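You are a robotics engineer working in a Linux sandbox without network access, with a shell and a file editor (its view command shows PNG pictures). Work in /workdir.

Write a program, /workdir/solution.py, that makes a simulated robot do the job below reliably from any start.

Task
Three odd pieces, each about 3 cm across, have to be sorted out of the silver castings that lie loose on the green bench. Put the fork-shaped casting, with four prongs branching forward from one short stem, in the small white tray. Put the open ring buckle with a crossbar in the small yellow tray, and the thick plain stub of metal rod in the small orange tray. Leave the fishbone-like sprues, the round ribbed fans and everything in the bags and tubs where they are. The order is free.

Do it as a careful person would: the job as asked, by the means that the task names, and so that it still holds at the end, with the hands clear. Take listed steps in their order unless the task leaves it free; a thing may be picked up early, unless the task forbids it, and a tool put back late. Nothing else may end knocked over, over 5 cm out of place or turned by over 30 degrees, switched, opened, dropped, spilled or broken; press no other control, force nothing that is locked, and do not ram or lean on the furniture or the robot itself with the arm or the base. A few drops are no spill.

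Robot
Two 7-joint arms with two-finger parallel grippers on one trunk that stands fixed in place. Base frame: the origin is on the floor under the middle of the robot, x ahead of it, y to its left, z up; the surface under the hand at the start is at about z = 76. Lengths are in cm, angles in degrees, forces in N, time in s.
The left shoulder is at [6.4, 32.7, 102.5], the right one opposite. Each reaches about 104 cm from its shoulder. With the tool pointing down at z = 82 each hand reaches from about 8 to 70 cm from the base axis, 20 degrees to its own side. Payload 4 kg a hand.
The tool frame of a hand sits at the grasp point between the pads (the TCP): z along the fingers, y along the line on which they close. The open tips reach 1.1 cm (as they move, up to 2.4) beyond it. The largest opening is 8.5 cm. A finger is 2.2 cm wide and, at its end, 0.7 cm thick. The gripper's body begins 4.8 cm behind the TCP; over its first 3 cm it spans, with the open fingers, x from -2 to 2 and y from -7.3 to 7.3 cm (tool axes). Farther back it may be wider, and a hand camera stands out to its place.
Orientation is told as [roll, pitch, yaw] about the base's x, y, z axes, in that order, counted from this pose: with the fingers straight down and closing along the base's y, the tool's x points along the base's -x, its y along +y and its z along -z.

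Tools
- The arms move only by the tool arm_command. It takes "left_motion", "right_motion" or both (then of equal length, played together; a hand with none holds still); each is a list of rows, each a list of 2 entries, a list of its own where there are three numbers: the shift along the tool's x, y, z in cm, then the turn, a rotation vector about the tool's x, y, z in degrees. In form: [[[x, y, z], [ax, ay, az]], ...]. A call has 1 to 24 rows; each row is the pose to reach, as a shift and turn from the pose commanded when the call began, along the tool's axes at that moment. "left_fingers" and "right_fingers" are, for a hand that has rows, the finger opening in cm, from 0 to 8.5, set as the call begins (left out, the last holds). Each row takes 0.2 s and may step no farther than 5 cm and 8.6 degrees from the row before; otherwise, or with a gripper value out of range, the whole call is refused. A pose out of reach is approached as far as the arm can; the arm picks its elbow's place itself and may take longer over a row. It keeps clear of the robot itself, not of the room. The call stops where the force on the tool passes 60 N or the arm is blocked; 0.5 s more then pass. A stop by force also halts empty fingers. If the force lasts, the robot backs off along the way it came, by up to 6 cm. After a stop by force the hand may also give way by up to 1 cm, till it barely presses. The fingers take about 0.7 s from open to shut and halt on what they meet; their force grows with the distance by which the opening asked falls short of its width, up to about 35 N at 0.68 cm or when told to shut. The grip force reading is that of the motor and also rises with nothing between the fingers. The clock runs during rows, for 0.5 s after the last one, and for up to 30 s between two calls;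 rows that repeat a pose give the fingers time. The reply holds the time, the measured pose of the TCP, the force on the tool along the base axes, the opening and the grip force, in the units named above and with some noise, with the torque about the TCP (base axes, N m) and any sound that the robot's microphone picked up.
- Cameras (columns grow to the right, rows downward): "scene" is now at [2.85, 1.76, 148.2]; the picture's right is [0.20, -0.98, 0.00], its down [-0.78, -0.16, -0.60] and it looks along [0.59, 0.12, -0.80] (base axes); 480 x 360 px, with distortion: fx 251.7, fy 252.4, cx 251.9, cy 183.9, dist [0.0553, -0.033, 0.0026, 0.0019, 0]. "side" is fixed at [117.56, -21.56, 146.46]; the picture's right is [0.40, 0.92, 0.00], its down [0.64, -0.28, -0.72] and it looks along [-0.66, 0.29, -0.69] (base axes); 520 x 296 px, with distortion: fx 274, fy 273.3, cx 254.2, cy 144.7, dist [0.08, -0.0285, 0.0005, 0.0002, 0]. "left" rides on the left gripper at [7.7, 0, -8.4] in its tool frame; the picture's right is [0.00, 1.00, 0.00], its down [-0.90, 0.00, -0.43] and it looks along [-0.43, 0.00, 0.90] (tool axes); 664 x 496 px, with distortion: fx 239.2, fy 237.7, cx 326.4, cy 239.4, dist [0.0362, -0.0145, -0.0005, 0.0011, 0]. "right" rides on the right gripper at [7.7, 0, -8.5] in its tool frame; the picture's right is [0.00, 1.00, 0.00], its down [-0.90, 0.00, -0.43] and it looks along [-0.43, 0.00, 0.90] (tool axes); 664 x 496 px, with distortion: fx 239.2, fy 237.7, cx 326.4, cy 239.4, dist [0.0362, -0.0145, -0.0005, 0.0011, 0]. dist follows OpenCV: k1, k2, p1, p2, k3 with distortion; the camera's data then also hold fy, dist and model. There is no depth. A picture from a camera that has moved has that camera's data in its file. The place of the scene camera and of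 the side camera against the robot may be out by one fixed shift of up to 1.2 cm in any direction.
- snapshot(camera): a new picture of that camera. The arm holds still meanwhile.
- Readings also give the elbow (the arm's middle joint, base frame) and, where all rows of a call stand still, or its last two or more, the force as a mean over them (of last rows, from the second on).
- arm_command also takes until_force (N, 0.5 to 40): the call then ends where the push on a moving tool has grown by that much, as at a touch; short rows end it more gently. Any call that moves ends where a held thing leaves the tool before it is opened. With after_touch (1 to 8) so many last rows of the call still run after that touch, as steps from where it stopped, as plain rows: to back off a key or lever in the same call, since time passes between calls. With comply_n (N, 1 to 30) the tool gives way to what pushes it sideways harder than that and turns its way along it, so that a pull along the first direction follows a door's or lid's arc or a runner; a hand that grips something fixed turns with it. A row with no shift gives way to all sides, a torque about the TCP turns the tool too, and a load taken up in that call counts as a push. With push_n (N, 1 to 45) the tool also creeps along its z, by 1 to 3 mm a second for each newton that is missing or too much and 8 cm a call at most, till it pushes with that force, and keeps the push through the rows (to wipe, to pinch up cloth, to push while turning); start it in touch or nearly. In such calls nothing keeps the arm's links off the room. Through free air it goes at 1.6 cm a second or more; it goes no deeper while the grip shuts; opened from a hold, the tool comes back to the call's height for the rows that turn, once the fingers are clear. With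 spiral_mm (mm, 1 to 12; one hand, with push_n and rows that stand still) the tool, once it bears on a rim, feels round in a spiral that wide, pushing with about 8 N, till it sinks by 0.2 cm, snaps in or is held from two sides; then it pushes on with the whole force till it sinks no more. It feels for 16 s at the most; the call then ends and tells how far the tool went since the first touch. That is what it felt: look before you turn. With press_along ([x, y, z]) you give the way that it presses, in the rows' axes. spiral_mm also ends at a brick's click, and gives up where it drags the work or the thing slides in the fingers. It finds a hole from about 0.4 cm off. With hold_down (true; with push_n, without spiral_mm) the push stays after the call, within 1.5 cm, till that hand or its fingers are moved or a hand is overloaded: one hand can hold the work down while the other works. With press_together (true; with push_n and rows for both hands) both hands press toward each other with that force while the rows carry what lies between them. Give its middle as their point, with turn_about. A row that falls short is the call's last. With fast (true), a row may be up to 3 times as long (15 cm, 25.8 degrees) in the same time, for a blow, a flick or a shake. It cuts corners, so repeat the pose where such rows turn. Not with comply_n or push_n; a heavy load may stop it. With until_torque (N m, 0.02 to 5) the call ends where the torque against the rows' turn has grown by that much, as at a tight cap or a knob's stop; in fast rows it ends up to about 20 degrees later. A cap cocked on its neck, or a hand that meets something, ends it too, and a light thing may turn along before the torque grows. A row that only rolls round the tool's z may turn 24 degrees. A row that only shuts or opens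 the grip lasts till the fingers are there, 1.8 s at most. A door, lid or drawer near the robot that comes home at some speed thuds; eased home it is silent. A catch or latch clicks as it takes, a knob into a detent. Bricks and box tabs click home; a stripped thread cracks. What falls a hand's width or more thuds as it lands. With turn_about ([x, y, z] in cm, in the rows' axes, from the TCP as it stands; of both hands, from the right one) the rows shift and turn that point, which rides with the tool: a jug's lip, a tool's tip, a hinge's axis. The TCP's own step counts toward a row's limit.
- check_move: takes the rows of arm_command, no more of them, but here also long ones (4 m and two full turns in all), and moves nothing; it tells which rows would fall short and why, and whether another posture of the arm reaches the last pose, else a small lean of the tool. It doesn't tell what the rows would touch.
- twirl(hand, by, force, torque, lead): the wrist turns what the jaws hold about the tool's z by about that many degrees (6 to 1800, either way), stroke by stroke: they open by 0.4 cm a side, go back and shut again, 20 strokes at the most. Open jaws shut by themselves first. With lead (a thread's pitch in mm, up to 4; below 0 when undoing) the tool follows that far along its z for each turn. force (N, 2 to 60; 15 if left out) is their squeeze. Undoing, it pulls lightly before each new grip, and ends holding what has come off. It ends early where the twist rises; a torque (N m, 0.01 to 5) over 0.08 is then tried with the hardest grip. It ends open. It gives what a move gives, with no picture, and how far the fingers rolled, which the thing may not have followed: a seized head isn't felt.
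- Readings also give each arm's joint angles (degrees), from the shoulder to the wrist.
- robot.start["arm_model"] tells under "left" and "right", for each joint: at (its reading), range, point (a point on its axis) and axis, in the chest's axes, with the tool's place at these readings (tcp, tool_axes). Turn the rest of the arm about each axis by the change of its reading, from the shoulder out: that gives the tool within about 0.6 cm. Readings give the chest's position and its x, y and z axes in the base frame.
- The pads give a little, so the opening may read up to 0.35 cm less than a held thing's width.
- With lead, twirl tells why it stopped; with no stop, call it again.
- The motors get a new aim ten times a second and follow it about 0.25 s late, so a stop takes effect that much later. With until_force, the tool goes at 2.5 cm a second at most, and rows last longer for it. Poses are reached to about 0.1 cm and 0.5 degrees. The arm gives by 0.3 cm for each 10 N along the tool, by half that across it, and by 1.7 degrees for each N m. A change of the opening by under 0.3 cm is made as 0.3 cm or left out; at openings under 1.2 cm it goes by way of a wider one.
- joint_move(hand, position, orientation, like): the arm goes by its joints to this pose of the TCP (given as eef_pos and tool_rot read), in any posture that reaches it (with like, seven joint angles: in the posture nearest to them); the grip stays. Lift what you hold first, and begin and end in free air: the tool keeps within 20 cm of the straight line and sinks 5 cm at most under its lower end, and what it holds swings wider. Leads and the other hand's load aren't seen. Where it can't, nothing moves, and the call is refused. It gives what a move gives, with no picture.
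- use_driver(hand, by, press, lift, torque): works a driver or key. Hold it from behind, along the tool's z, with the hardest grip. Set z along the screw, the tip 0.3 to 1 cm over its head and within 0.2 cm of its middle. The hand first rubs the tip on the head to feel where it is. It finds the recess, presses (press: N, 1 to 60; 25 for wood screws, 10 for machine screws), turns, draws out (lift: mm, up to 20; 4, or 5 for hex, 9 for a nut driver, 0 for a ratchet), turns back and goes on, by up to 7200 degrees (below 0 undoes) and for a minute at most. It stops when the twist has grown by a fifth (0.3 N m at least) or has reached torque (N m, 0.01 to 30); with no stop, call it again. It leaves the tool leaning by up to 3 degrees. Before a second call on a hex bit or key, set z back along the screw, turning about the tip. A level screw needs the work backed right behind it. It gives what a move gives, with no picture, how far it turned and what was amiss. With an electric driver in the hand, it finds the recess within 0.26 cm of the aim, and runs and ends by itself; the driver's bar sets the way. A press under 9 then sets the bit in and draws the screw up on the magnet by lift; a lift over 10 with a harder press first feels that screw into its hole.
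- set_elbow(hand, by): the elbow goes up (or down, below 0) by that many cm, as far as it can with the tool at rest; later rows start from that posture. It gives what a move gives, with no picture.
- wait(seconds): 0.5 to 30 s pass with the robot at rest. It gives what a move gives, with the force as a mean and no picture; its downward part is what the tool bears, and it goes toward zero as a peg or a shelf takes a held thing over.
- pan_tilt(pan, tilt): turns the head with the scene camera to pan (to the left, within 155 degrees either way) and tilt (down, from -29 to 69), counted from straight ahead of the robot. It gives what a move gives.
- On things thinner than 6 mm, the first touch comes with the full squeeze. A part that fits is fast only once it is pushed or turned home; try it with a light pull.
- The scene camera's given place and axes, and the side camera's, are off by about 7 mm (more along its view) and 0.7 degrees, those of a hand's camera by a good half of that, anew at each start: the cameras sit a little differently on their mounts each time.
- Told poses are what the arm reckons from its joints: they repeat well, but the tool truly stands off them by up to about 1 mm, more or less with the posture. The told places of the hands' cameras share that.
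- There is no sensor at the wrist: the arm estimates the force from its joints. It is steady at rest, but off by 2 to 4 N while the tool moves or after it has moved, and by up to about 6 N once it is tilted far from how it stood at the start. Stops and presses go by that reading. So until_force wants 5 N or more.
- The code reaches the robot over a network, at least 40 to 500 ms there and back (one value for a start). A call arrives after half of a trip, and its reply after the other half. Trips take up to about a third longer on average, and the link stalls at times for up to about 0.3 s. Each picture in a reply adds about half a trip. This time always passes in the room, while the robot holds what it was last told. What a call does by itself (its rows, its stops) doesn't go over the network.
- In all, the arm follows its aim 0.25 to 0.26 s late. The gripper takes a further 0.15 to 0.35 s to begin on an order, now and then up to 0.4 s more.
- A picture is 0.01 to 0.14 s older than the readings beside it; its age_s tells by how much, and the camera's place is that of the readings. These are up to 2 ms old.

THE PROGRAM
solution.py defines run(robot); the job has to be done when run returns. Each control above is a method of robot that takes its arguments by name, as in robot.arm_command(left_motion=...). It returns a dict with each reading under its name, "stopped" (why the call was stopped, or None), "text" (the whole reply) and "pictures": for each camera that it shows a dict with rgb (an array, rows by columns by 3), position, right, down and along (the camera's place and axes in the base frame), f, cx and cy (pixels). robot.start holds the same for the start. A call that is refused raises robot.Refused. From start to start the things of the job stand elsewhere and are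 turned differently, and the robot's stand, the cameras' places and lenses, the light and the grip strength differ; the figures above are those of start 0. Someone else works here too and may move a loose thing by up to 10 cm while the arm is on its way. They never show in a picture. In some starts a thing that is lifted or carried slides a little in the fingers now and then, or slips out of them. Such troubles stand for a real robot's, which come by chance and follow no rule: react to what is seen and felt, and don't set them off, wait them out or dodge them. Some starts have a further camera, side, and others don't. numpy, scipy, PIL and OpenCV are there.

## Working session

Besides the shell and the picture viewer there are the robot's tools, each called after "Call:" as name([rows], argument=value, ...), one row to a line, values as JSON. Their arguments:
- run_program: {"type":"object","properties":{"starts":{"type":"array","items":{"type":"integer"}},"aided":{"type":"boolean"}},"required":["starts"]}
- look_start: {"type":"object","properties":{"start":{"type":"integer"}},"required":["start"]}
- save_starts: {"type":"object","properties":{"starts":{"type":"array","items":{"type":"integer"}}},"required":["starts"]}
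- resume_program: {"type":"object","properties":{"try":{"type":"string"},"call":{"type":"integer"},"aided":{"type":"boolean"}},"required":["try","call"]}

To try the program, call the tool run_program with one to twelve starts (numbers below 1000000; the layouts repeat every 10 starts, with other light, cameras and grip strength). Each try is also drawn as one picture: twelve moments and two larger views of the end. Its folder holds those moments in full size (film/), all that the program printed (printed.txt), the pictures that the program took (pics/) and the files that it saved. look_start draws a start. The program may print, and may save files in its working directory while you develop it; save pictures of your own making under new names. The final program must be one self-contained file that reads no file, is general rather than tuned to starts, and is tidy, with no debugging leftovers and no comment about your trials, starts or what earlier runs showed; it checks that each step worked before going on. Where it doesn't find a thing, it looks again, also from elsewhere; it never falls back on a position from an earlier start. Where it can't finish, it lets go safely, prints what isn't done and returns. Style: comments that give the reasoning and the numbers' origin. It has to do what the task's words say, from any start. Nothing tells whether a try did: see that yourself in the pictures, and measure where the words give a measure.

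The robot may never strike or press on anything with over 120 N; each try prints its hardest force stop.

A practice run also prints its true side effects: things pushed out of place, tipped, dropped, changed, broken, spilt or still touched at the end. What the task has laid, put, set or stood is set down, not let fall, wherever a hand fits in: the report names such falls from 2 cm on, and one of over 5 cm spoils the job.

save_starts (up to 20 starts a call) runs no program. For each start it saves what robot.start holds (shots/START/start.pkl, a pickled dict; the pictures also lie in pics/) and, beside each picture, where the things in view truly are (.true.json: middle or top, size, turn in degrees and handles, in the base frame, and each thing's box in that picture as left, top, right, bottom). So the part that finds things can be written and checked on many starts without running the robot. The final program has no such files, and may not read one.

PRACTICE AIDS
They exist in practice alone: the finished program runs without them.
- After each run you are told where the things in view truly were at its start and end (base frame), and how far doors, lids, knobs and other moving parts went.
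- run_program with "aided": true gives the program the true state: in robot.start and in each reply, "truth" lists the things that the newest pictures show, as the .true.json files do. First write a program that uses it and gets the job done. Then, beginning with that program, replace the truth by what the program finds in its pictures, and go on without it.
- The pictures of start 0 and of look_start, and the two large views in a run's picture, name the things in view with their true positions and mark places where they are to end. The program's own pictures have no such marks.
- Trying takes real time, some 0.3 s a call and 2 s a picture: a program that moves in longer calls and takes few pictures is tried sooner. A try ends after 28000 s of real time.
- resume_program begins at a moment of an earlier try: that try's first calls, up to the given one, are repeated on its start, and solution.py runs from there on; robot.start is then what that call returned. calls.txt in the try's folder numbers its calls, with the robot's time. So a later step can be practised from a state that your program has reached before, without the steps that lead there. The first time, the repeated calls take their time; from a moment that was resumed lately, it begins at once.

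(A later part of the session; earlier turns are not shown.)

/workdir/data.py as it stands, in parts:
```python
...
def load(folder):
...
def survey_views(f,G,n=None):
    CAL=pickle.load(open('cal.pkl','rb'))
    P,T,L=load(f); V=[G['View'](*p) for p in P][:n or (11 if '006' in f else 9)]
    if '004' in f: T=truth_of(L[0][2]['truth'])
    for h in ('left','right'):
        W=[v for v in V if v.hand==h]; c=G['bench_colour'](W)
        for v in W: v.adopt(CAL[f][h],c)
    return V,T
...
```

```bash
cd /workdir && cat src/b_view.py && cat src/c_find.py
```

```text
# ---------------------------------------------------------------- pictures

class View:
    """A picture of a hand camera with its geometry."""

    def __init__(self, hand, picture, readings):
        self.hand = hand
        self.rgb = np.ascontiguousarray(picture["rgb"], np.uint8)
        self.lens = np.array([[picture["f"], 0, picture["cx"]],
                              [0, picture.get("fy", picture["f"]), picture["cy"]], [0, 0, 1]])
        self.dist = np.array(picture.get("dist", [0] * 5), float)
        u, _, v = np.linalg.svd(np.array([picture[k] for k in ("right", "down", "along")], float).T)
        self.told = np.array(picture["position"], float), u @ v
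        self.tool = tool_frame(readings, hand)
        self.opening = readings[hand + "_grip_width"]
        self.mount(np.zeros(6))
        self.clear = self.uncovered()
        self.tone = self.bare = None

    def adopt(self, error, bench_colour):
        """Apply the camera's calibration.  Colours are kept as logarithms relative to the
        bench's, which takes out the colour cast and the exposure."""
        self.mount(error)
        self.clear = self.uncovered()
        tone = np.log(cv2.GaussianBlur(self.rgb.astype(np.float32), (0, 0), 0.7) + 4) - bench_colour
        red, green, blue = tone.transpose(2, 0, 1)
        # Film over the bench is redder than the bench by 0.3, silver by 0.6.
        greenish = self.clear & (red - green < 0.2) & (np.abs(blue - green) < 0.22)
        self.tone = tone - (np.median(green[greenish]) if greenish.sum() > 5000 else 0)
        self.bare = greenish & (self.tone[..., 1] < 0.33)

    def mount(self, error):
        """Let the camera's mount be off by a shift and a turn in the camera's own axes."""
        position, axes = self.told
        self.position = position + axes @ error[:3]
        self.axes = axes @ Rotation.from_rotvec(error[3:], degrees=True).as_matrix()

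    def from_tool(self, points):
        return points @ self.tool[1].T + self.tool[0]

    def uncovered(self):
        """The pixels that the hand itself leaves clear."""
        covered = np.zeros(self.rgb.shape[:2], np.uint8)
        for low, high in gripper_boxes(self.opening)[:-2]:
            outline = self.project(self.from_tool(box_points(low - 0.1, high + 0.1, 2.0)))
            cv2.fillConvexPoly(covered, cv2.convexHull(outline.astype(np.int32)), 1)
        return covered == 0

    def project(self, points):
        local = (points - self.position) @ self.axes
        depth = np.maximum(local[..., 2], 1e-3)
        x, y = local[..., 0] / depth, local[..., 1] / depth
        r2 = np.minimum(x * x + y * y, 4)       # past the picture's corner the polynomial folds back
        k1, k2, p1, p2, k3 = self.dist
        gain = 1 + r2 * (k1 + r2 * (k2 + r2 * k3))
        u = x * gain + 2 * p1 * x * y + p2 * (r2 + 2 * x * x)
        v = y * gain + 2 * p2 * x * y + p1 * (r2 + 2 * y * y)
        return np.clip(np.stack([u, v], -1) * np.diag(self.lens)[:2] + self.lens[:2, 2], -9999, 9999)

    def sample(self, image, points):
        """The image's values where an array of points appears; zero outside the picture."""
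        uv = self.project(points).astype(np.float32)
        rows = uv.reshape(uv.shape[0], -1, 2)
        values = cv2.remap(image.astype(np.float32), rows[..., 0], rows[..., 1], cv2.INTER_LINEAR)
        return values.reshape(uv.shape[:-1] + image.shape[2:])


def plane(centre, half, step, z):
    """A level grid of points round a centre; axis 0 runs along x, axis 1 along y."""
    nx, ny = np.round(np.broadcast_to(half, 2) / step).astype(int)
    x, y = np.meshgrid(np.arange(-nx, nx + 1) * step, np.arange(-ny, ny + 1) * step, indexing="ij")
    return np.stack([x + centre[0], y + centre[1], np.full(x.shape, float(z))], -1)


def matched_lines(views):
    """For each pair of views, the sight lines (in camera axes) to the features that both show."""
    grid = plane(AREA_MIDDLE, AREA_HALF, 0.1, BENCH + 0.5)
    sift, features = cv2.SIFT_create(1500), {}
    for view in views:
        # Seen from above, a feature looks the same in every picture.
        top = view.sample(cv2.cvtColor(view.rgb, cv2.COLOR_RGB2GRAY), grid).astype(np.uint8)
        mask = cv2.erode((view.sample(view.clear, grid) > 0.99).astype(np.uint8), np.ones((13, 13)))
        keys, looks = sift.detectAndCompute(top, mask)
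        if len(keys) > 5:
            # OpenCV's keypoints lie a quarter of a pixel too far right and down.
            places = grid[0, 0] + 0.1 * np.array([[k.pt[1] - 0.25, k.pt[0] - 0.25, 0] for k in keys])
            lines = (places - view.position) @ view.axes
            features[view] = places, looks, lines / np.linalg.norm(lines, axis=1, keepdims=True)
    pairs = []
    for one, two in itertools.combinations(features, 2):
        (places1, looks1, lines1), (places2, looks2, lines2) = features[one], features[two]
        near = (distance.cdist(places1, places2) < 3.5).astype(np.uint8)
        matches = [(m[0].queryIdx, m[0].trainIdx) for m in cv2.BFMatcher().knnMatch(looks1, looks2, 2, near)
                   if len(m) == 2 and m[0].distance < min(250, 0.7 * m[1].distance)]
        if len(matches) > 5:
            i, j = np.array(matches).T
            pairs.append((one, two, lines1[i], lines2[j]))
    return pairs


def fingertip_misses(views):
    """By how many pixels the two fingertips miss their modelled places in one hand's pictures.
    Summed over the pictures, the fingers' edges stand out from the changing background."""
    edges = 0
    for view in views:
        smooth = cv2.GaussianBlur(np.sqrt(view.rgb.astype(np.float32)), (0, 0), 0.8)
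        edges += np.minimum([np.linalg.norm(cv2.Sobel(smooth, -1, *d), axis=2) for d in ((1, 0), (0, 1))], 8)
    view, misses = views[0], []
    tip, half = fingertip(view.opening), view.opening / 2
    front = PAD - 0.26                          # the tip's corners look rounded
    outline = np.array([[(front, half + 0.1, tip), (front, half + 0.65, tip)],
                        [(front - 0.2, half, tip), (0.2 - front, half, tip)]])
    shifts = plane((0, 0), 12, 0.25, 0)[..., :2]
    for side in (-1, 1):
        score = 0
        for start, end in view.project(view.from_tool(outline * [1, side, 1])):
            normal = np.abs(end - start)[::-1] / np.linalg.norm(end - start)
            across = np.tensordot(normal, edges, 1).astype(np.float32)
            for pixel in np.linspace(start, end, 12):
                score += cv2.remap(across, (shifts + pixel).astype(np.float32), None, cv2.INTER_CUBIC)
        misses.append(shifts.reshape(-1, 2)[score.argmax()])
    return np.array(misses)


def calibrate(views):
    """Each hand camera sits some millimetres off its told place, too much for a 2 mm wire.
    Find the mount errors with which sight lines to the same feature meet, and correct
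    the views by them."""
    pairs = matched_lines(views)

    def mount_all(errors):
        for view in views:
            view.mount(errors.reshape(2, 6)[HANDS.index(view.hand)])

    def misses(errors):
        mount_all(errors)
        out = [errors / 0.4]                    # the told size of the errors, cm and degrees
        for one, two, a, b in pairs:
            a, b, base = a @ one.axes.T, b @ two.axes.T, two.position - one.position
            across_a, across_b, normal = np.cross(base, a), np.cross(base, b), np.cross(a, b)
            angle = (across_a * b).sum(1) / np.sqrt((across_a ** 2 + across_b ** 2).sum(1))
            height = one.position[2] + a[:, 2] * (across_b * normal).sum(1) / (normal ** 2).sum(1)
            # The arm's 1 mm makes 0.003 rad.  Angles say little about depth, but most
            # features belong to loose castings and so lie some 5 mm over the bench.
            out += [angle / 0.003, (height - BENCH - 0.5) / 0.8]
        return np.concatenate(out)

    errors = optimize.least_squares(misses, np.zeros(12), loss="soft_l1", ftol=1e-4).x.reshape(2, 6)
    mount_all(errors)
    # What counts in the end is where a piece lies against the fingers, so shift each
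    # camera by the last millimetre or two till its own fingertips appear in place.
    for hand, error in zip(HANDS, errors):
        own = [view for view in views if view.hand == hand and view.opening > OPEN - 0.1]
        depth = (own[0].from_tool(np.array([PAD, 0, fingertip(OPEN)])) - own[0].position) @ own[0].axes[:, 2]
        error[:2] -= fingertip_misses(own).mean(axis=0) * depth / own[0].lens[0, 0]
    mount_all(errors)
    return dict(zip(HANDS, errors))


def bench_colour(views):
    """The bench's colour in one camera: it is the greenest third of the work area,
    but for a little that is bluer still."""
    grid = plane(AREA_MIDDLE, AREA_HALF, 1.0, BENCH)
    colours = np.log(np.concatenate([v.sample(v.rgb, grid)[v.sample(v.clear, grid) > 0.99] for v in views]) + 4)
    greenness = colours @ [-2, 1, 1]
    low, high = np.percentile(greenness, [70, 90])
    return np.median(colours[(greenness >= low) & (greenness <= high)], axis=0)
# ---------------------------------------------------------------- the trays

TRAY_HALF, RIM, TRAY_FLOOR = np.array([6.5, 4.5]), 3.2, 0.2     # measured on the trays


def outside_tray(points, tray):
    """Level distance outside the rim of a tray (x, y, yaw); negative inside."""
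    return (np.abs(turned(points[..., :2] - tray[:2], -tray[2])) - TRAY_HALF).max(axis=-1)


def tray_likeness(view, colour):
    """How much each pixel looks like a white tray, or else like a yellow or orange one.
    Red may be saturated in the picture, so green and blue decide."""
    red, green, blue = view.tone.transpose(2, 0, 1)
    if colour == "white":       # 0.5 brighter than the bench and without tint
        return np.clip((np.minimum(green, blue) - 0.15) / 0.25, 0, 1) * np.clip(3 - np.abs(blue - green) / 0.07, 0, 1)
    return (green - blue > 0.25) & (red > 0.3)


def find_tray(views, colour, centre, half, taken=()):
    """The best fit (score, tray) of a tray's outline to its colour at the height of the rim.
    A tray scores over 0.6; bags, gloves and tubs stay under 0.5."""
    grid = plane(centre, np.add(half, 8), 0.25, BENCH + RIM)
    seen = np.array([view.sample(view.clear, grid) > 0.99 for view in views])
    likeness = np.array([view.sample(tray_likeness(view, colour), grid) for view in views])
    shown = np.where(seen.any(axis=0), (likeness * seen).sum(0) / np.maximum(seen.sum(0), 1), 0.5)
    for other in taken:
        shown[outside_tray(grid, other) < 0.3] = 0
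    around, yaws, scores = plane((0, 0), 10, 0.25, 0), np.arange(0, 180, 3), []
    for yaw in yaws:
        edge = outside_tray(around, np.array([0, 0, yaw]))
        inside, lip, band = edge < 0, (edge < 0) & (edge > -0.8), (edge > 0) & (edge < 1.0)
        kernel = (inside / inside.sum() + lip / lip.sum()) / 2 - band / band.sum()
        scores.append(cv2.filter2D(shown.astype(np.float32), -1, kernel, borderType=cv2.BORDER_CONSTANT))
    k, i, j = np.unravel_index(np.argmax(scores), np.shape(scores))
    return scores[k][i, j], np.r_[grid[i, j, :2], yaws[k]]


def find_trays(views):
    """The trays that the views show, by colour.  Of the two warm ones the redder is orange."""
    def redness(tray):
        grid = plane(tray, 3, 0.5, BENCH + RIM)
        return np.median(np.concatenate([v.sample(v.tone, grid)[v.sample(v.clear, grid) > 0.99] @ [1, -1, 0] for v in views]))

    trays = {}
    score, white = find_tray(views, "white", AREA_MIDDLE, AREA_HALF)
    if score > 0.5:
        trays["white"] = white
    _, first = find_tray(views, "warm", AREA_MIDDLE, AREA_HALF)
    score, second = find_tray(views, "warm", AREA_MIDDLE, AREA_HALF, [first])
    if score > 0.5:
        trays["yellow"], trays["orange"] = sorted([first, second], key=redness)
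    return trays


# ---------------------------------------------------------------- the pieces

@dataclass(frozen=True)
class Grip:
    """A way to pinch a piece, in the piece's own axes (x is its long axis)."""
    turn: float         # direction in which the fingers close
    width: float        # of the piece between the pads
    span: float         # that the open fingers have to clear
    along: float        # where on the long axis the pads meet it
    cost: float         # how unwilling we are to use it with upright fingers
    per_pitch: float    # and the more so for each degree of pitch


@dataclass(frozen=True)
class Kind:
    """One of the wanted pieces."""
    name: str
    tray: str
    top: float          # height of what is seen of it
    strokes: tuple      # its drawing from above: lines as (points, width)
    grips: tuple


def mirrored(*strokes):
    return strokes + tuple((tuple((x, -y) for x, y in points), width) for points, width in strokes)


# The sizes are measured in close pictures and between the fingers.
STUB = Kind("rod stub", "orange", 0.65,
            tuple((((-1.4, y), (1.4, y)), 0.12) for y in np.linspace(-0.34, 0.34, 10)),
            (Grip(90, 0.9, 0.9, 0, 0, 0.03), Grip(0, 3.0, 3.0, 0, 1.0, 0.06)))
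RING = Kind("ring buckle", "yellow", 0.2,
            ((tuple((1.09 * np.cos(a), 0.95 * np.sin(a)) for a in np.linspace(0, 2 * np.pi, 25)), 0.22),
             (((-1.1, 0), (0, 0.13), (1.1, 0)), 0.14)),
            (Grip(0, 2.4, 2.4, 0, 0, 0.1), Grip(90, 1.75, 2.0, 0, 1.5, 0.1)))
FORK = Kind("fork", "white", 0.2,
            ((((1.25, 0), (0.3, 0)), 0.22),) + mirrored(
                (((0.35, 0), (0.2, 0.35), (-0.1, 0.58), (-0.63, 0.76)), 0.12), (((-0.63, 0.76),) * 2, 0.34),
                (((0.3, 0), (-0.2, 0.19), (-1.05, 0.27)), 0.12), (((-1.05, 0.27),) * 2, 0.34)),
            (Grip(0, 2.6, 2.6, 0.05, 0, 0.1), Grip(90, 1.9, 1.9, -0.6, 0.5, 0.15)))
KINDS = (STUB, RING, FORK)
MARGIN = 1.8            # half the side of a pattern: the piece with some bare ground


@functools.lru_cache(None)
def pattern(kind, yaw, step):
    """A piece as it shows in a top view with pixels of that step."""
    half, fine = round(MARGIN / step), 5
    image = np.zeros(((2 * half + 1) * fine,) * 2, np.uint8)
    for points, width in kind.strokes:
        pixels = (turned(points, yaw)[:, ::-1] / step + half + 0.5) * fine - 0.5
        cv2.polylines(image, [np.round(pixels * 16).astype(np.int32)], False, 255, round(width / step * fine), shift=4)
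    small = cv2.resize(image.astype(np.float32), (2 * half + 1,) * 2, interpolation=cv2.INTER_AREA)
    return cv2.GaussianBlur(small, (0, 0), 0.06 / step)


def peaks(view, kind, centre, half, step, yaws, count):
    """The places (score, x, y, yaw) where a top view is most like the piece."""
    grid = plane(centre, np.add(half, MARGIN), step, BENCH + kind.top)
    # The weakest channel is high on silver and low on green, yellow and orange.
    silver, clear = view.sample(view.rgb.min(axis=2), grid), view.sample(view.clear, grid) > 0.99
    if clear.sum() * step ** 2 < 4:
        return []
    silver[~clear] = np.percentile(silver[clear], 30)
    scores = np.array([cv2.matchTemplate(silver, pattern(kind, int(yaw) % 360, step), cv2.TM_CCOEFF_NORMED)
                       for yaw in yaws])
    border = round(MARGIN / step)
    places, best, found = grid[border:-border, border:-border, :2], scores.max(axis=0), []
    best[~clear[border:-border, border:-border]] = 0
    for _ in range(count):
        i, j = np.unravel_index(best.argmax(), best.shape)
        found.append((best[i, j], *places[i, j], yaws[scores[:, i, j].argmax()]))
        best[np.abs(places - places[i, j]).max(axis=-1) < 2] = 0
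    return found


def sightings(view, kind, centre, half, trays):
    """Where the view shows the piece, as (score, x, y, yaw), the best first."""
    found = []
    for score, x, y, yaw in peaks(view, kind, centre, half, 0.15, range(0, 360, 15), 4):
        if score > 0.5:
            for score, x, y, yaw in peaks(view, kind, (x, y), 0.24, 0.04, range(yaw - 12, yaw + 13, 2), 1):
                ground = plane((x, y), MARGIN, 0.04, BENCH + kind.top)[pattern(kind, yaw % 360, 0.04) < 0.1]
                ground = ground[view.sample(view.clear, ground) > 0.99]
                bare = view.sample(view.bare, ground).mean() if len(ground) else 0
                found.append((score, x, y, yaw, bare))
    return sorted(found, reverse=True)
```

```bash
cd /workdir && cat data.py logwrap.py t9.py t13.py && cat exp2.py
```

```text
import pickle,glob,numpy as np
NAMES={'four-prong sprue':'fork','ring buckle':'ring','runner stub':'stub'}
def truth_of(tl,T=None):
    T={} if T is None else T
    for t in tl:
        if t['name'] in NAMES: T[NAMES[t['name']]]=np.r_[t['centre'],t['yaw'],t.get('tilt',0)]
        if t['name']=='sorting tray':
            c=t['centre']; k='white' if c[0]<60 else ('orange' if abs(t['yaw'])<1e-6 else 'yellow')
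            T[k]=np.r_[c,t['yaw']]
    return T
def load(folder):
    L=pickle.load(open(folder+'/log.pkl','rb')); out=[]; T={}; last=L[0][2]
    for h in('left','right'): out.append((h,last['pictures'][h],last))
    truth_of(last.get('truth',[]),T)
    for n,kw,r,t in L[1:]:
        if n=='snapshot':
            h=kw['camera']; out.append((h,r['pictures'][h],last)); truth_of(r.get('truth',[]),T)
        elif 'time_s' in r: last=r
    return out,T,L
def survey_views(f,G,n=None):
    CAL=pickle.load(open('cal.pkl','rb'))
    P,T,L=load(f); V=[G['View'](*p) for p in P][:n or (11 if '006' in f else 9)]
    if '004' in f: T=truth_of(L[0][2]['truth'])
    for h in ('left','right'):
        W=[v for v in V if v.hand==h]; c=G['bench_colour'](W)
        for v in W: v.adopt(CAL[f][h],c)
    return V,T
SETS=[f'runs/006_start{s}' for s in range(20,30)]+['runs/004_start0','runs/004_start3']


# ---- development only: record every call ----
_run = run
def run(robot):
    import pickle, time
    log = [('start', {}, robot.start, 0)]
    class Tap:
        start = robot.start
        Refused = robot.Refused
        def __getattr__(self, name):
            def call(**kw):
                t = time.time()
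                r = getattr(robot, name)(**kw)
                log.append((name, kw, r, time.time() - t))
                return r
            return call
    t0 = time.time()
    try:
        _run(Tap())
    finally:
        print('real', round(time.time() - t0), 'in calls', round(sum(l[3] for l in log)), 'calls', len(log))
        pickle.dump(log, open('log.pkl', 'wb'))
import time,pickle
for f in('a_model','b_view','c_find'): exec(open(f'src/{f}.py').read())
from data import *
np.set_printoptions(suppress=True,linewidth=200)
REF=pickle.load(open('ref.pkl','rb')); CAL={}; FR=.25; M=[]; D=[]
for f in REF:
    P,T,L=load(f); V=[View(*p,REF[f][p[0]]) for p in P][:11 if '006' in f else 9]; t=time.time()
    m=[fingertip_misses([v for v in V if v.hand==h]).ravel() for h in HANDS]; M+=m
    V=[View(*p,np.zeros(6)) for p in P][:11 if '006' in f else 9]
    e=CAL[f]=calibrate(V); D+=[(e[h]-REF[f][h]) for h in HANDS]
    print(f[5:],round(time.time()-t,1),*m,*[(e[h]-REF[f][h]).round(2) for h in HANDS],*[fingertip_misses([v for v in V if v.hand==h]).ravel() for h in HANDS])
print(np.mean(M,0),np.std(M,0),np.mean(D,0).round(2),np.std(D,0).round(2))
pickle.dump(CAL,open('cal.pkl','wb'))
import time,pickle
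for f in('a_model','b_view','c_find'): exec(open(f'src/{f}.py').read())
from data import *
np.set_printoptions(suppress=True,linewidth=220,precision=2)
K={'stub':STUB,'ring':RING,'fork':FORK}; R={}
for f in SETS:
    V,T=survey_views(f,globals()); t=time.time()
    tr=find_trays(V); o=[f'{max(np.linalg.norm(tr[k][:2]-T[k][:2]) for k in ("white","yellow","orange")):.2f}']
    for n,k in K.items():
        S=np.array([(*s,i) for i,v in enumerate(V) for s in sightings(v,k,AREA_MIDDLE,AREA_HALF,tr)]); R[f,n]=S
        good=np.linalg.norm(S[:,1:3]-T[n][:2],axis=1)<1; bad=S[~good]; bb=bad[bad[:,4]>.5]
        o.append(f'| {n} n{good.sum()} {np.sort(S[good,0])[[-1,-3,0]]} bare{np.median(S[good,4]):.2f} X{bad[bad[:,0].argmax()][[0,4]]} Xb{bb[bb[:,0].argmax()][:3] if len(bb) else ""}')
    print(f[9:],round(time.time()-t,1),*o)
import numpy as np
from scipy.spatial.transform import Rotation as Rot
R0=np.diag([-1.,1,-1])
def axes(q): return Rot.from_euler('ZY',[q[3],-q[4]],degrees=True).as_matrix()@np.diag([1.,-1,-1])
def tip(w): return 1.1+np.sqrt(5.75**2-(3.7-(8.54-w)/2)**2)-4.4
S={'left':np.array([6,33,102.5]),'right':np.array([6,-33,102.5])}
class A:
    def __init__(s,robot):
        s.r=robot; s.last=robot.start; s.h={'left':-180,'right':180}
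    def frame(s,h): return np.array(s.last[h+'_eef_pos']),Rot.from_euler('xyz',s.last[h+'_tool_rot'],degrees=True).as_matrix()@R0
    def pose(s,h):
        p,R=s.frame(h); hd=np.degrees(np.arctan2(R[1,0],R[0,0])); hd=s.h[h]+(hd-s.h[h]+180)%360-180
        return np.r_[p,hd,np.degrees(np.arcsin(R[2,0]))]
    def show(s,tag,h):
        l=s.last; print(tag,h,l['time_s'],s.pose(h).round(2),'F',l[h+'_force'],'w',l[h+'_grip_width'],l[h+'_grasp_force'],l[h+'_joint angles'],l['stopped'],[x for x in l['text'].split('\n') if ':' not in x or not any(k in x.split(':')[0] for k in('left','right','time','chest','head'))])
    def go(s,h,q,step=4,fingers=None,tag='go',hold=0,**kw):
        q0=s.pose(h); q=np.array(q,float); d=q-q0
        n=int(max(1,np.ceil(np.linalg.norm(d[:3])/step),np.ceil(np.linalg.norm(d[3:])/7.5)))
        way=[q0+d*k/n for k in range(1,n+1)]+[q]*hold
        while way:
            pc,Rc=s.frame(h); part,way=way[:24],way[24:]
            rows=[[(Rc.T@(w[:3]-pc)).tolist(),Rot.from_matrix(Rc.T@axes(w)).as_rotvec(degrees=True).tolist()] for w in part]
            k={h+'_motion':rows}
            if fingers is not None: k[h+'_fingers']=fingers
            s.last=s.r.arm_command(**k,**kw); s.h[h]=part[-1][3]
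            if s.last['stopped']: break
    def jm(s,h,q,like):
        try:
            s.last=s.r.joint_move(hand=h,position=list(map(float,q[:3])),orientation=Rot.from_matrix(axes(q)@R0).as_euler('xyz',degrees=True).tolist(),like=like); s.h[h]=q[3]
            s.show('jm',h)
        except s.r.Refused as e:
            print('refused',e); s.go(h,q)

def run(robot):
    a=A(robot); h='right'
    a.jm('left',[38,42,106,-90,0],[-10,10,0,90,0,80,90])
    a.jm('right',[60,-12,98,0,15],[30,35,0,65,0,60,-25]); r=robot.snapshot(camera=h)
    T={t['name']:t for t in r['truth']}
    name=min(('ring buckle','four-prong sprue'),key=lambda n:T[n]['centre'][1])
    def truth(): return [t for t in a.last['truth'] if t['name']==name][0]
    def st(): t=truth(); l=a.last; return f"z{a.pose(h)[2]:.2f} Fz{l[h+'_force'][2]} w{l[h+'_grip_width']} g{l[h+'_grasp_force']} {t['centre']} y{t['yaw']} t{t['tilt']} {'STOP '+l['stopped'][25:60] if l['stopped'] else ''}"
    a.last['truth']=r['truth']
    up=np.array([0,0,1.,0,0]); home=np.array(T[name]['centre'][:2])+([0,0] if name[0]=='f' else [-1,0])
    # axis (0 across, 1 along), pitch, d from low corner, edge height, squeeze
    trials=[(0,0,1.1,-.12,.25),(1,0,1.1,-.12,.25),(0,0,1.1,-.12,9),(0,0,1.1,.12,.25),(0,8,.5,-.12,.25),(1,8,.5,-.12,.25),(0,17,.3,-.12,.25),(0,17,.6,-.12,.25),(1,17,.3,-.12,.25),(0,17,.3,-.12,.15),(0,17,.3,-.12,9),(0,28,.25,-.12,.25)]
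    for ax,th,d,eh,sq in trials:
        t=truth(); c=np.array(t['centre'][:2]); w=((2,2.4) if name[0]=='r' else (1.9,2.6))[ax]
        hd=(t['yaw']+90*ax-20+90)%180-90+20
        if name[0]=='f' and ax==0: c-=.6*np.array([np.cos(np.radians(t['yaw'])),np.sin(np.radians(t['yaw']))])
        R=axes([0,0,0,hd,th]); low=R@[-1.1,0,tip(w+.9)]; mid=R@[-1.1+d,0,tip(w)]
        g=np.r_[c-mid[:2],76-low[2]+eh,hd,th]
        print('TRIAL',name,(ax,th,d,eh,sq),'hd',hd,t['centre'],t['yaw'])
        if np.linalg.norm(a.pose(h)[:2]-g[:2])>3 or abs(a.pose(h)[3]-hd)>20:
            if a.pose(h)[2]<84: a.go(h,a.pose(h)+up*4)
            a.go(h,g+up*6,fingers=w+.9)
        a.go(h,g+up*1.2,fingers=w+.9,step=2); a.go(h,g,step=.4); print('  down ',st())
        q=a.pose(h); a.last=robot.arm_command(right_motion=[[[0,0,0],[0,0,0]]],right_fingers=max(0,w-sq)); print('  close',st())
        a.go(h,q+up*1.5,step=.7); print('  lift ',st())
        if a.last[h+'_grasp_force']>3 and a.last[h+'_grip_width']>.5:
            hd2=20+((90 if ax else 0) if False else 0)
            e=np.r_[home+q[:2]-c,q[2]+1.5,hd,th]
            a.go(h,e+[1.5,1,1,0,0],step=2,hold=6); a.go(h,e,step=2); print('  hold ',st())
            a.go(h,e-up*1.4,step=.7)
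        a.last=robot.arm_command(right_motion=[[[0,0,0],[0,0,0]]],right_fingers=w+.9)
        a.go(h,a.pose(h)+up*1.5,step=2); print('  done ',st())
        if abs(truth()['centre'][0]-home[0])+abs(truth()['centre'][1]-home[1])>5 or truth()['centre'][2]>76.3: print('lost'); break
```

```bash
cd /workdir && ls runs/006_start28 runs/006_start28/pics runs/004_start0/pics | head -80; cat runs/004_start0/calls.txt | head -90 | cut -c1-160
```

```text
runs/004_start0/pics:
000_left.json
000_left.png
000_right.json
000_right.png
000_scene.json
000_scene.png
000_side.json
000_side.png
004_right.json
004_right.png
007_right.json
007_right.png
010_right.json
010_right.png
014_left.json
014_left.png
016_left.json
016_left.png
019_left.json
019_left.png
021_left.json
021_left.png
025_left.json
025_left.png
030_left.json
030_left.png
032_left.json
032_left.png
034_left.json
034_left.png
037_left.json
037_left.png
043_left.json
043_left.png
046_left.json
046_left.png
049_left.json
049_left.png
054_left.json
054_left.png
056_left.json
056_left.png
058_left.json
058_left.png
061_left.json
061_left.png
067_left.json
067_left.png
069_left.json
069_left.png
073_left.json
073_left.png
078_left.json
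078_left.png
080_left.json
080_left.png
082_left.json
082_left.png
087_left.json
087_left.png
094_left.json
094_left.png
096_left.json
096_left.png

runs/006_start28:
calls.txt
film
film.png
log.pkl
pics
printed.txt
solution.py

runs/006_start28/pics:
000_left.json
000_left.png
000_right.json
000_right.png
1 7.5 s joint_move
2 12.4 s joint_move
3 12.5 s snapshot
4 15.9 s arm_command
5 16.1 s snapshot
6 18.2 s arm_command
7 18.3 s snapshot
8 21.3 s arm_command
9 24.0 s arm_command
10 24.1 s snapshot
11 27.5 s arm_command
12 27.6 s snapshot
13 30.4 s arm_command
14 30.6 s snapshot
15 32.9 s arm_command
16 33.0 s snapshot
17 36.3 s arm_command
18 37.8 s arm_command
19 37.9 s snapshot
20 39.4 s arm_command
21 42.7 s arm_command
22 43.5 s arm_command
23 43.6 s snapshot
24 45.1 s arm_command
25 45.3 s snapshot
26 47.0 s arm_command
27 47.1 s snapshot
28 50.3 s arm_command
29 50.5 s snapshot
30 52.0 s arm_command
31 55.5 s arm_command
32 56.9 s arm_command
33 58.5 s arm_command
34 58.6 s snapshot
35 60.7 s arm_command
36 60.8 s snapshot
37 62.5 s arm_command
38 63.8 s arm_command
39 63.9 s snapshot
40 65.4 s arm_command
41 68.6 s arm_command
42 69.4 s arm_command
43 69.5 s snapshot
44 70.9 s arm_command
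45 71.1 s snapshot
46 72.8 s arm_command
47 72.9 s snapshot
48 74.6 s arm_command
49 74.7 s snapshot
50 76.2 s arm_command
51 79.3 s arm_command
52 80.7 s arm_command
53 82.1 s arm_command
54 82.3 s snapshot
55 84.3 s arm_command
56 84.4 s snapshot
57 86.1 s arm_command
58 87.6 s arm_command
59 87.7 s snapshot
60 89.0 s arm_command
61 92.4 s arm_command
62 93.2 s arm_command
63 93.4 s snapshot
64 94.8 s arm_command
65 94.9 s snapshot
66 96.0 s arm_command
67 96.1 s snapshot
68 98.2 s arm_command
69 100.2 s arm_command
70 101.8 s arm_command
71 102.0 s snapshot
72 103.5 s arm_command
73 106.7 s arm_command
74 108.2 s arm_command
75 109.8 s arm_command
76 110.0 s snapshot
77 111.7 s arm_command
78 111.8 s snapshot
```

```bash
cd /workdir && cat > m1.py <<'E'
import sys
for f in('a_model','b_view','c_find'): exec(open(f'src/{f}.py').read())
from data import *
V,T=survey_views(sys.argv[1],globals())
ims=[cv2.resize(v.rgb,None,fx=.6,fy=.6,interpolation=cv2.INTER_AREA) for v in V]
ims+= [ims[0]*0]*(12-len(ims))
cv2.imwrite('view/m.png',np.vstack([np.hstack(ims[i:i+4]) for i in(0,4,8)])[...,::-1])
print(T)
E
python m1.py runs/006_start28
```

```text
{'white': array([ 47.7,  15.3,  77.6, -84. ]), 'stub': array([ 79.5,   9.3,  76.3, -92. ,   0. ]), 'orange': array([ 84. , -13. ,  77.6,   0. ]), 'ring': array([84.9,  9.5, 76.2, 55. ,  0. ]), 'yellow': array([  85.9,   -1.9,   77.6, -176. ]), 'fork': array([  73.1,   -2.2,   76.2, -108. ,    0. ])}
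```

View /workdir/view/m.png

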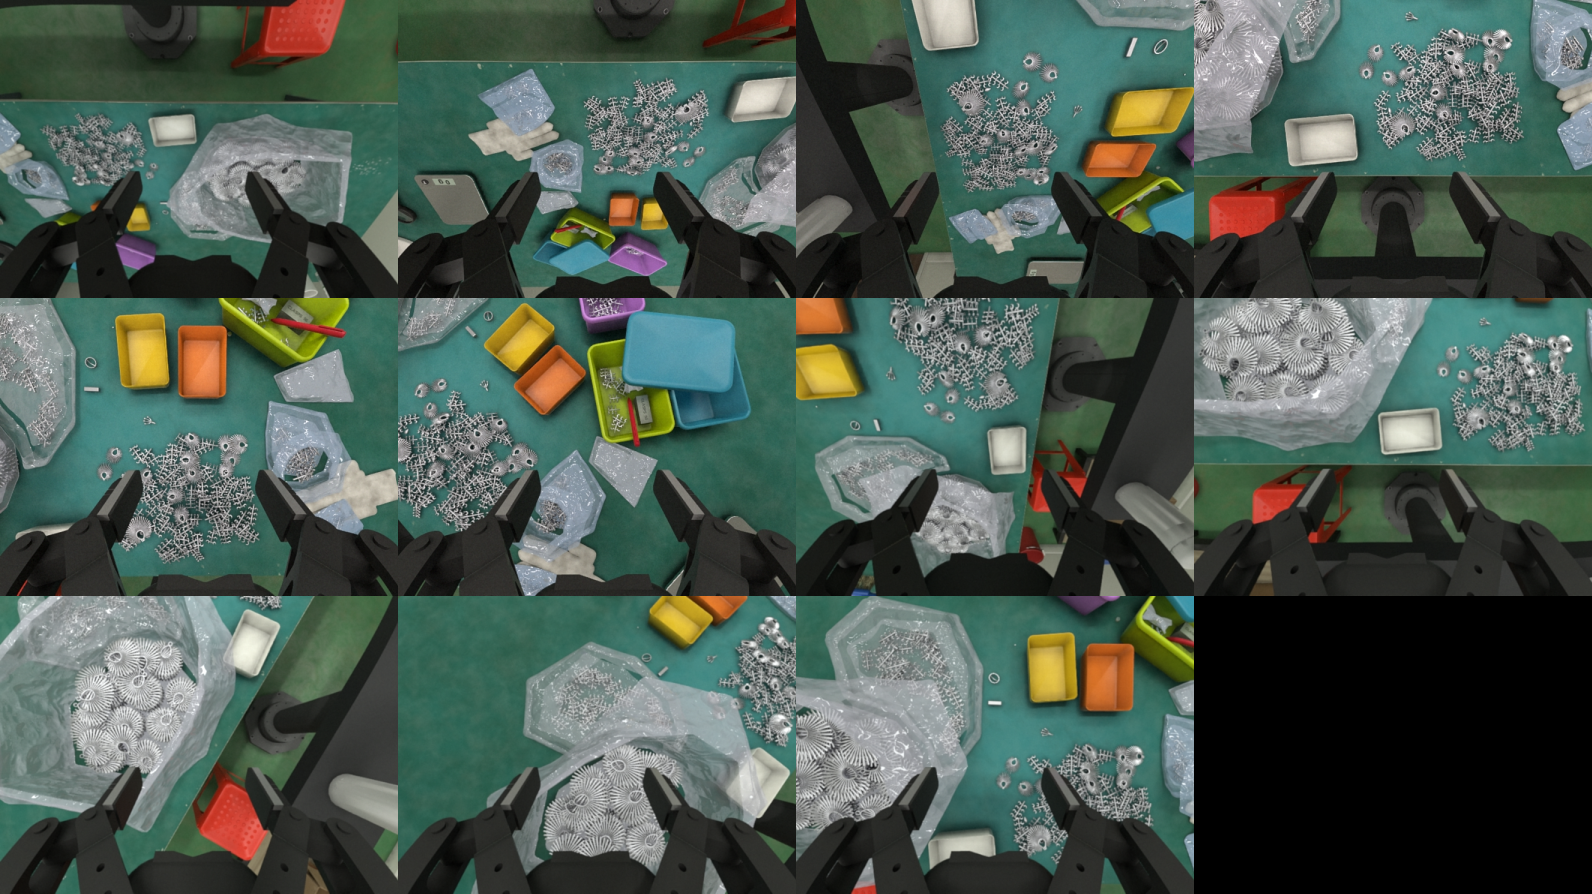

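```bash
cd /workdir && cat > m2.py <<'E'
import sys
for f in('a_model','b_view','c_find'): exec(open(f'src/{f}.py').read())
from data import *
P,T,L=load('runs/004_start0')
print(len(P))
idx=[10,11,12,13,14,15,16,17,18,19,20,21,22,23,24,25,26,27]
ims=[cv2.resize(P[i][1]['rgb'].astype(np.uint8),None,fx=.45,fy=.45,interpolation=cv2.INTER_AREA) for i in idx if i<len(P)]
for i,im in zip(idx,ims): cv2.putText(im,str(i),(5,20),0,.7,(255,0,0),2)
ims+= [ims[0]*0]*(20-len(ims))
cv2.imwrite('view/m.png',np.vstack([np.hstack(ims[i:i+5]) for i in(0,5,10,15)])[...,::-1])
print(T)
E
python m2.py; cat exp1.py | sed -n 30,90p
```

```text
30
{'fork': array([ 72.5,  15.2,  76.2, 170. ,   0. ]), 'white': array([ 47. ,  22.7,  77.6, 114. ]), 'stub': array([ 82.9,  -8.4,  76.6, -29. ,   0. ]), 'orange': array([84. , -8. , 77.6,  0. ]), 'ring': array([  83.7,    6.6,   76.4, -110. ,    0. ]), 'yellow': array([  84.4,    6.9,   77.6, -174. ])}
            s.last=s.r.joint_move(hand=h,position=list(map(float,q[:3])),orientation=Rot.from_matrix(axes(q)@R0).as_euler('xyz',degrees=True).tolist(),like=like); s.h[h]=q[3]
            s.show('jm',h)
        except s.r.Refused as e:
            print('refused',e); s.go(h,q)
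def run(robot):
    a=A(robot); snap=lambda c:robot.snapshot(camera=c)
    a.jm('left',[38,42,106,-90,0],[-10,10,0,90,0,80,90])
    a.jm('right',[55,-2,100,90,0],[30,35,0,65,0,80,55]); snap('right')
    a.go('right',[44,2,97,0,25]); snap('right')
    a.go('right',[66,-12,97,0,25]); snap('right')
    a.go('right',[40,-42,104,0,10])
    a.go('left',[52,5,102,-90,0]); snap('left')
    a.go('left',[42,20,99,0,25]); snap('left')
    a.go('left',[74,38,100,0,25]); snap('left')
    a.go('left',[68,10,97,0,25]); r=snap('left')
    trays=sorted([np.array(t['centre']) for t in robot.start['truth'] if t['name']=='sorting tray'],key=lambda p:p[1])
    h='left'
    def pitch(xy,hd,z=83):
        for th in range(0,45):
            q=np.r_[xy,z,hd,th]
            if np.linalg.norm(q[:3]-31*axes(q)[:,2]-S[h])<71.5: return th
        return 99
    for name,tray,wd in (('runner stub',0,(.9,3)),('ring buckle',1,(2,2.4)),('four-prong sprue',2,(1.9,2.6))):
        t=[t for t in r['truth'] if t['name']==name][0]; c=np.array(t['centre']); print(t)
        opts=[(pitch(c[:2],hd)+(8 if k%2 else 0),(hd+180)%360-180,wd[k%2]) for k in range(4) for hd in [t['yaw']+90*k]]
        opts=[o for o in opts if abs(o[1]+15)<100]
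        _,hd,w=min(opts); th=pitch(c[:2],hd); op=w+1.0
        if name.startswith('four') and w<2: c[:2]-=.5*np.array([np.cos(np.radians(t['yaw'])),np.sin(np.radians(t['yaw']))])
        R=axes([0,0,0,hd,th]); low=R@[-1.1,0,tip(w)]; mid=R@[-1.1*min(1,th/25)*.7,0,tip(w)]
        g=np.r_[c[:2]-mid[:2],76-low[2],hd,th]; z=np.r_[R[:,2],0,0]; up=np.array([0,0,1.,0,0])
        a.go(h,g-z*17,fingers=op); a.go(h,g-z*5); r=snap(h)
        a.go(h,g-z*.6,step=1.5); a.go(h,g+z*.5,step=.08,until_force=6,tag='touch')
        q=a.pose(h); print('tip height',q[2]+(R@[-1.1,0,tip(op)])[2]-76)
        a.go(h,q+up*.12,tag='back'); snap(h)
        a.go(h,a.pose(h),fingers=0,tag='close'); snap(h)
        a.go(h,a.pose(h)+up*4.3,step=1,tag='lift'); r=snap(h); print([t for t in r['truth'] if t['name']==name])
        c=trays[tray].copy(); 
        if tray<2: c[0]-=1.5
        hd=np.degrees(np.arctan2(*(c-S[h])[1::-1])); th=pitch(c[:2],hd); R=axes([0,0,0,hd,th]); low=R@[-1.1,0,tip(w)]
        p=np.r_[c[:2]-low[:2],76-low[2],hd,th]
        if tray==2: 
            a.go(h,np.r_[trays[0][:2]+[-20,19],p[2]+4.4,0,0],step=2,tag='via'); a.go(h,np.r_[trays[0][:2]+[-33,21],p[2]+4.4,0,0],step=2,tag='via')
        a.go(h,p+up*4.4,step=2,tag='carry'); r=snap(h); print([t for t in r['truth'] if t['name']==name])
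        a.go(h,p+up*1.2,step=1); a.go(h,p,step=.1,until_force=6,tag='floor')
        q=a.pose(h); print('tip height',q[2]+low[2]-76)
        a.go(h,q+up*.1,fingers=min(8.5,a.last[h+'_grip_width']+1),hold=3,tag='open')
        a.go(h,a.pose(h)+up*5,step=1.5,tag='rise'); r=snap(h)
        q=a.pose(h); a.go(h,np.r_[q[:3]+[-5,0,13],0,25],fingers=8.5); r=snap(h); print([t for t in r['truth'] if t['name']==name])
```

View /workdir/view/m.png

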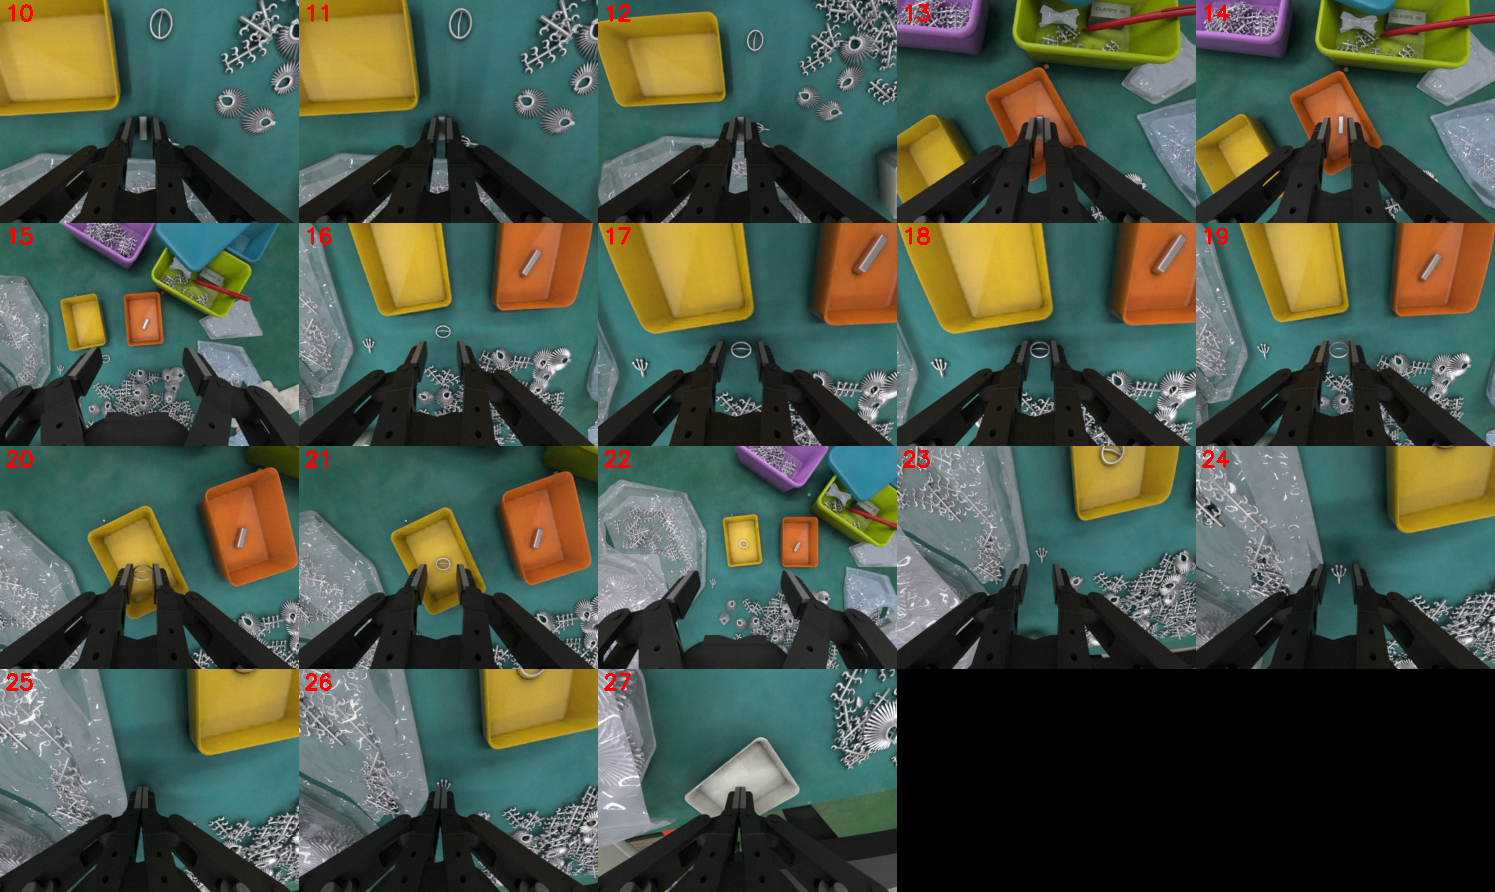

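```bash
cd /workdir && cat > m2.py <<'E'
import sys
for f in('a_model','b_view','c_find'): exec(open(f'src/{f}.py').read())
from data import *
P,T,L=load('runs/004_start3')
print(len(P))
idx=[23,24,26,27,28,29]
ims=[P[i][1]['rgb'].astype(np.uint8).copy()[:400,80:580] for i in idx if i<len(P)]
cv2.imwrite('view/m.png',np.vstack([np.hstack(ims[i:i+3]) for i in(0,3)])[...,::-1])
print(T)
E
python m2.py; ls runs/003_start0/pics runs/003_start8/pics runs/002_start0 | head -100 | tr '\n' ' '
```

```text
30
{'fork': array([  63.3,   -1.8,   76.5, -154. ,   16. ]), 'white': array([42.3, 17.8, 77.6, 11. ]), 'stub': array([ 66.3,   8.4,  76.3, -34. ,   0. ]), 'orange': array([ 79. , -13. ,  77.6,   0. ]), 'ring': array([  73.4,   -2.6,   76.2, -165. ,    0. ]), 'yellow': array([ 81. ,   1. ,  77.6, -90. ])}
runs/002_start0: calls.txt film film.png pics printed.txt solution.py  runs/003_start0/pics: 000_left.json 000_left.png 000_right.json 000_right.png 000_scene.json 000_scene.png 000_side.json 000_side.png 003_right.json 003_right.png 006_right.json 006_right.png 008_right.json 008_right.png 010_right.json 010_right.png 013_right.json 013_right.png 015_right.json 015_right.png 018_right.json 018_right.png 020_right.json 020_right.png 022_right.json 022_right.png 025_right.json 025_right.png 026_left.json 026_left.png 027_side.json 027_side.png 028_scene.json 028_scene.png 030_right.json 030_right.png 032_right.json 032_right.png 036_left.json 036_left.png 039_left.json 039_left.png 041_left.json 041_left.png 044_left.json 044_left.png 046_left.json 046_left.png 048_left.json 048_left.png  runs/003_start8/pics: 000_left.json 000_left.png 000_right.json 000_right.png 000_scene.json 000_scene.png 000_side.json 000_side.png 003_right.json 003_right.png 006_right.json 006_right.png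 008_right.json 008_right.png 010_right.json 010_right.png 013_right.json 013_right.png 015_right.json 015_right.png 017_right.json 017_right.png 020_right.json 020_right.png 022_right.json 022_right.png 024_right.json 024_right.png 025_left.json 025_left.png 026_side.json 026_side.png 027_scene.json 027_scene.png 029_right.json 029_right.png 031_right.json 031_right.png 035_left.json 
```

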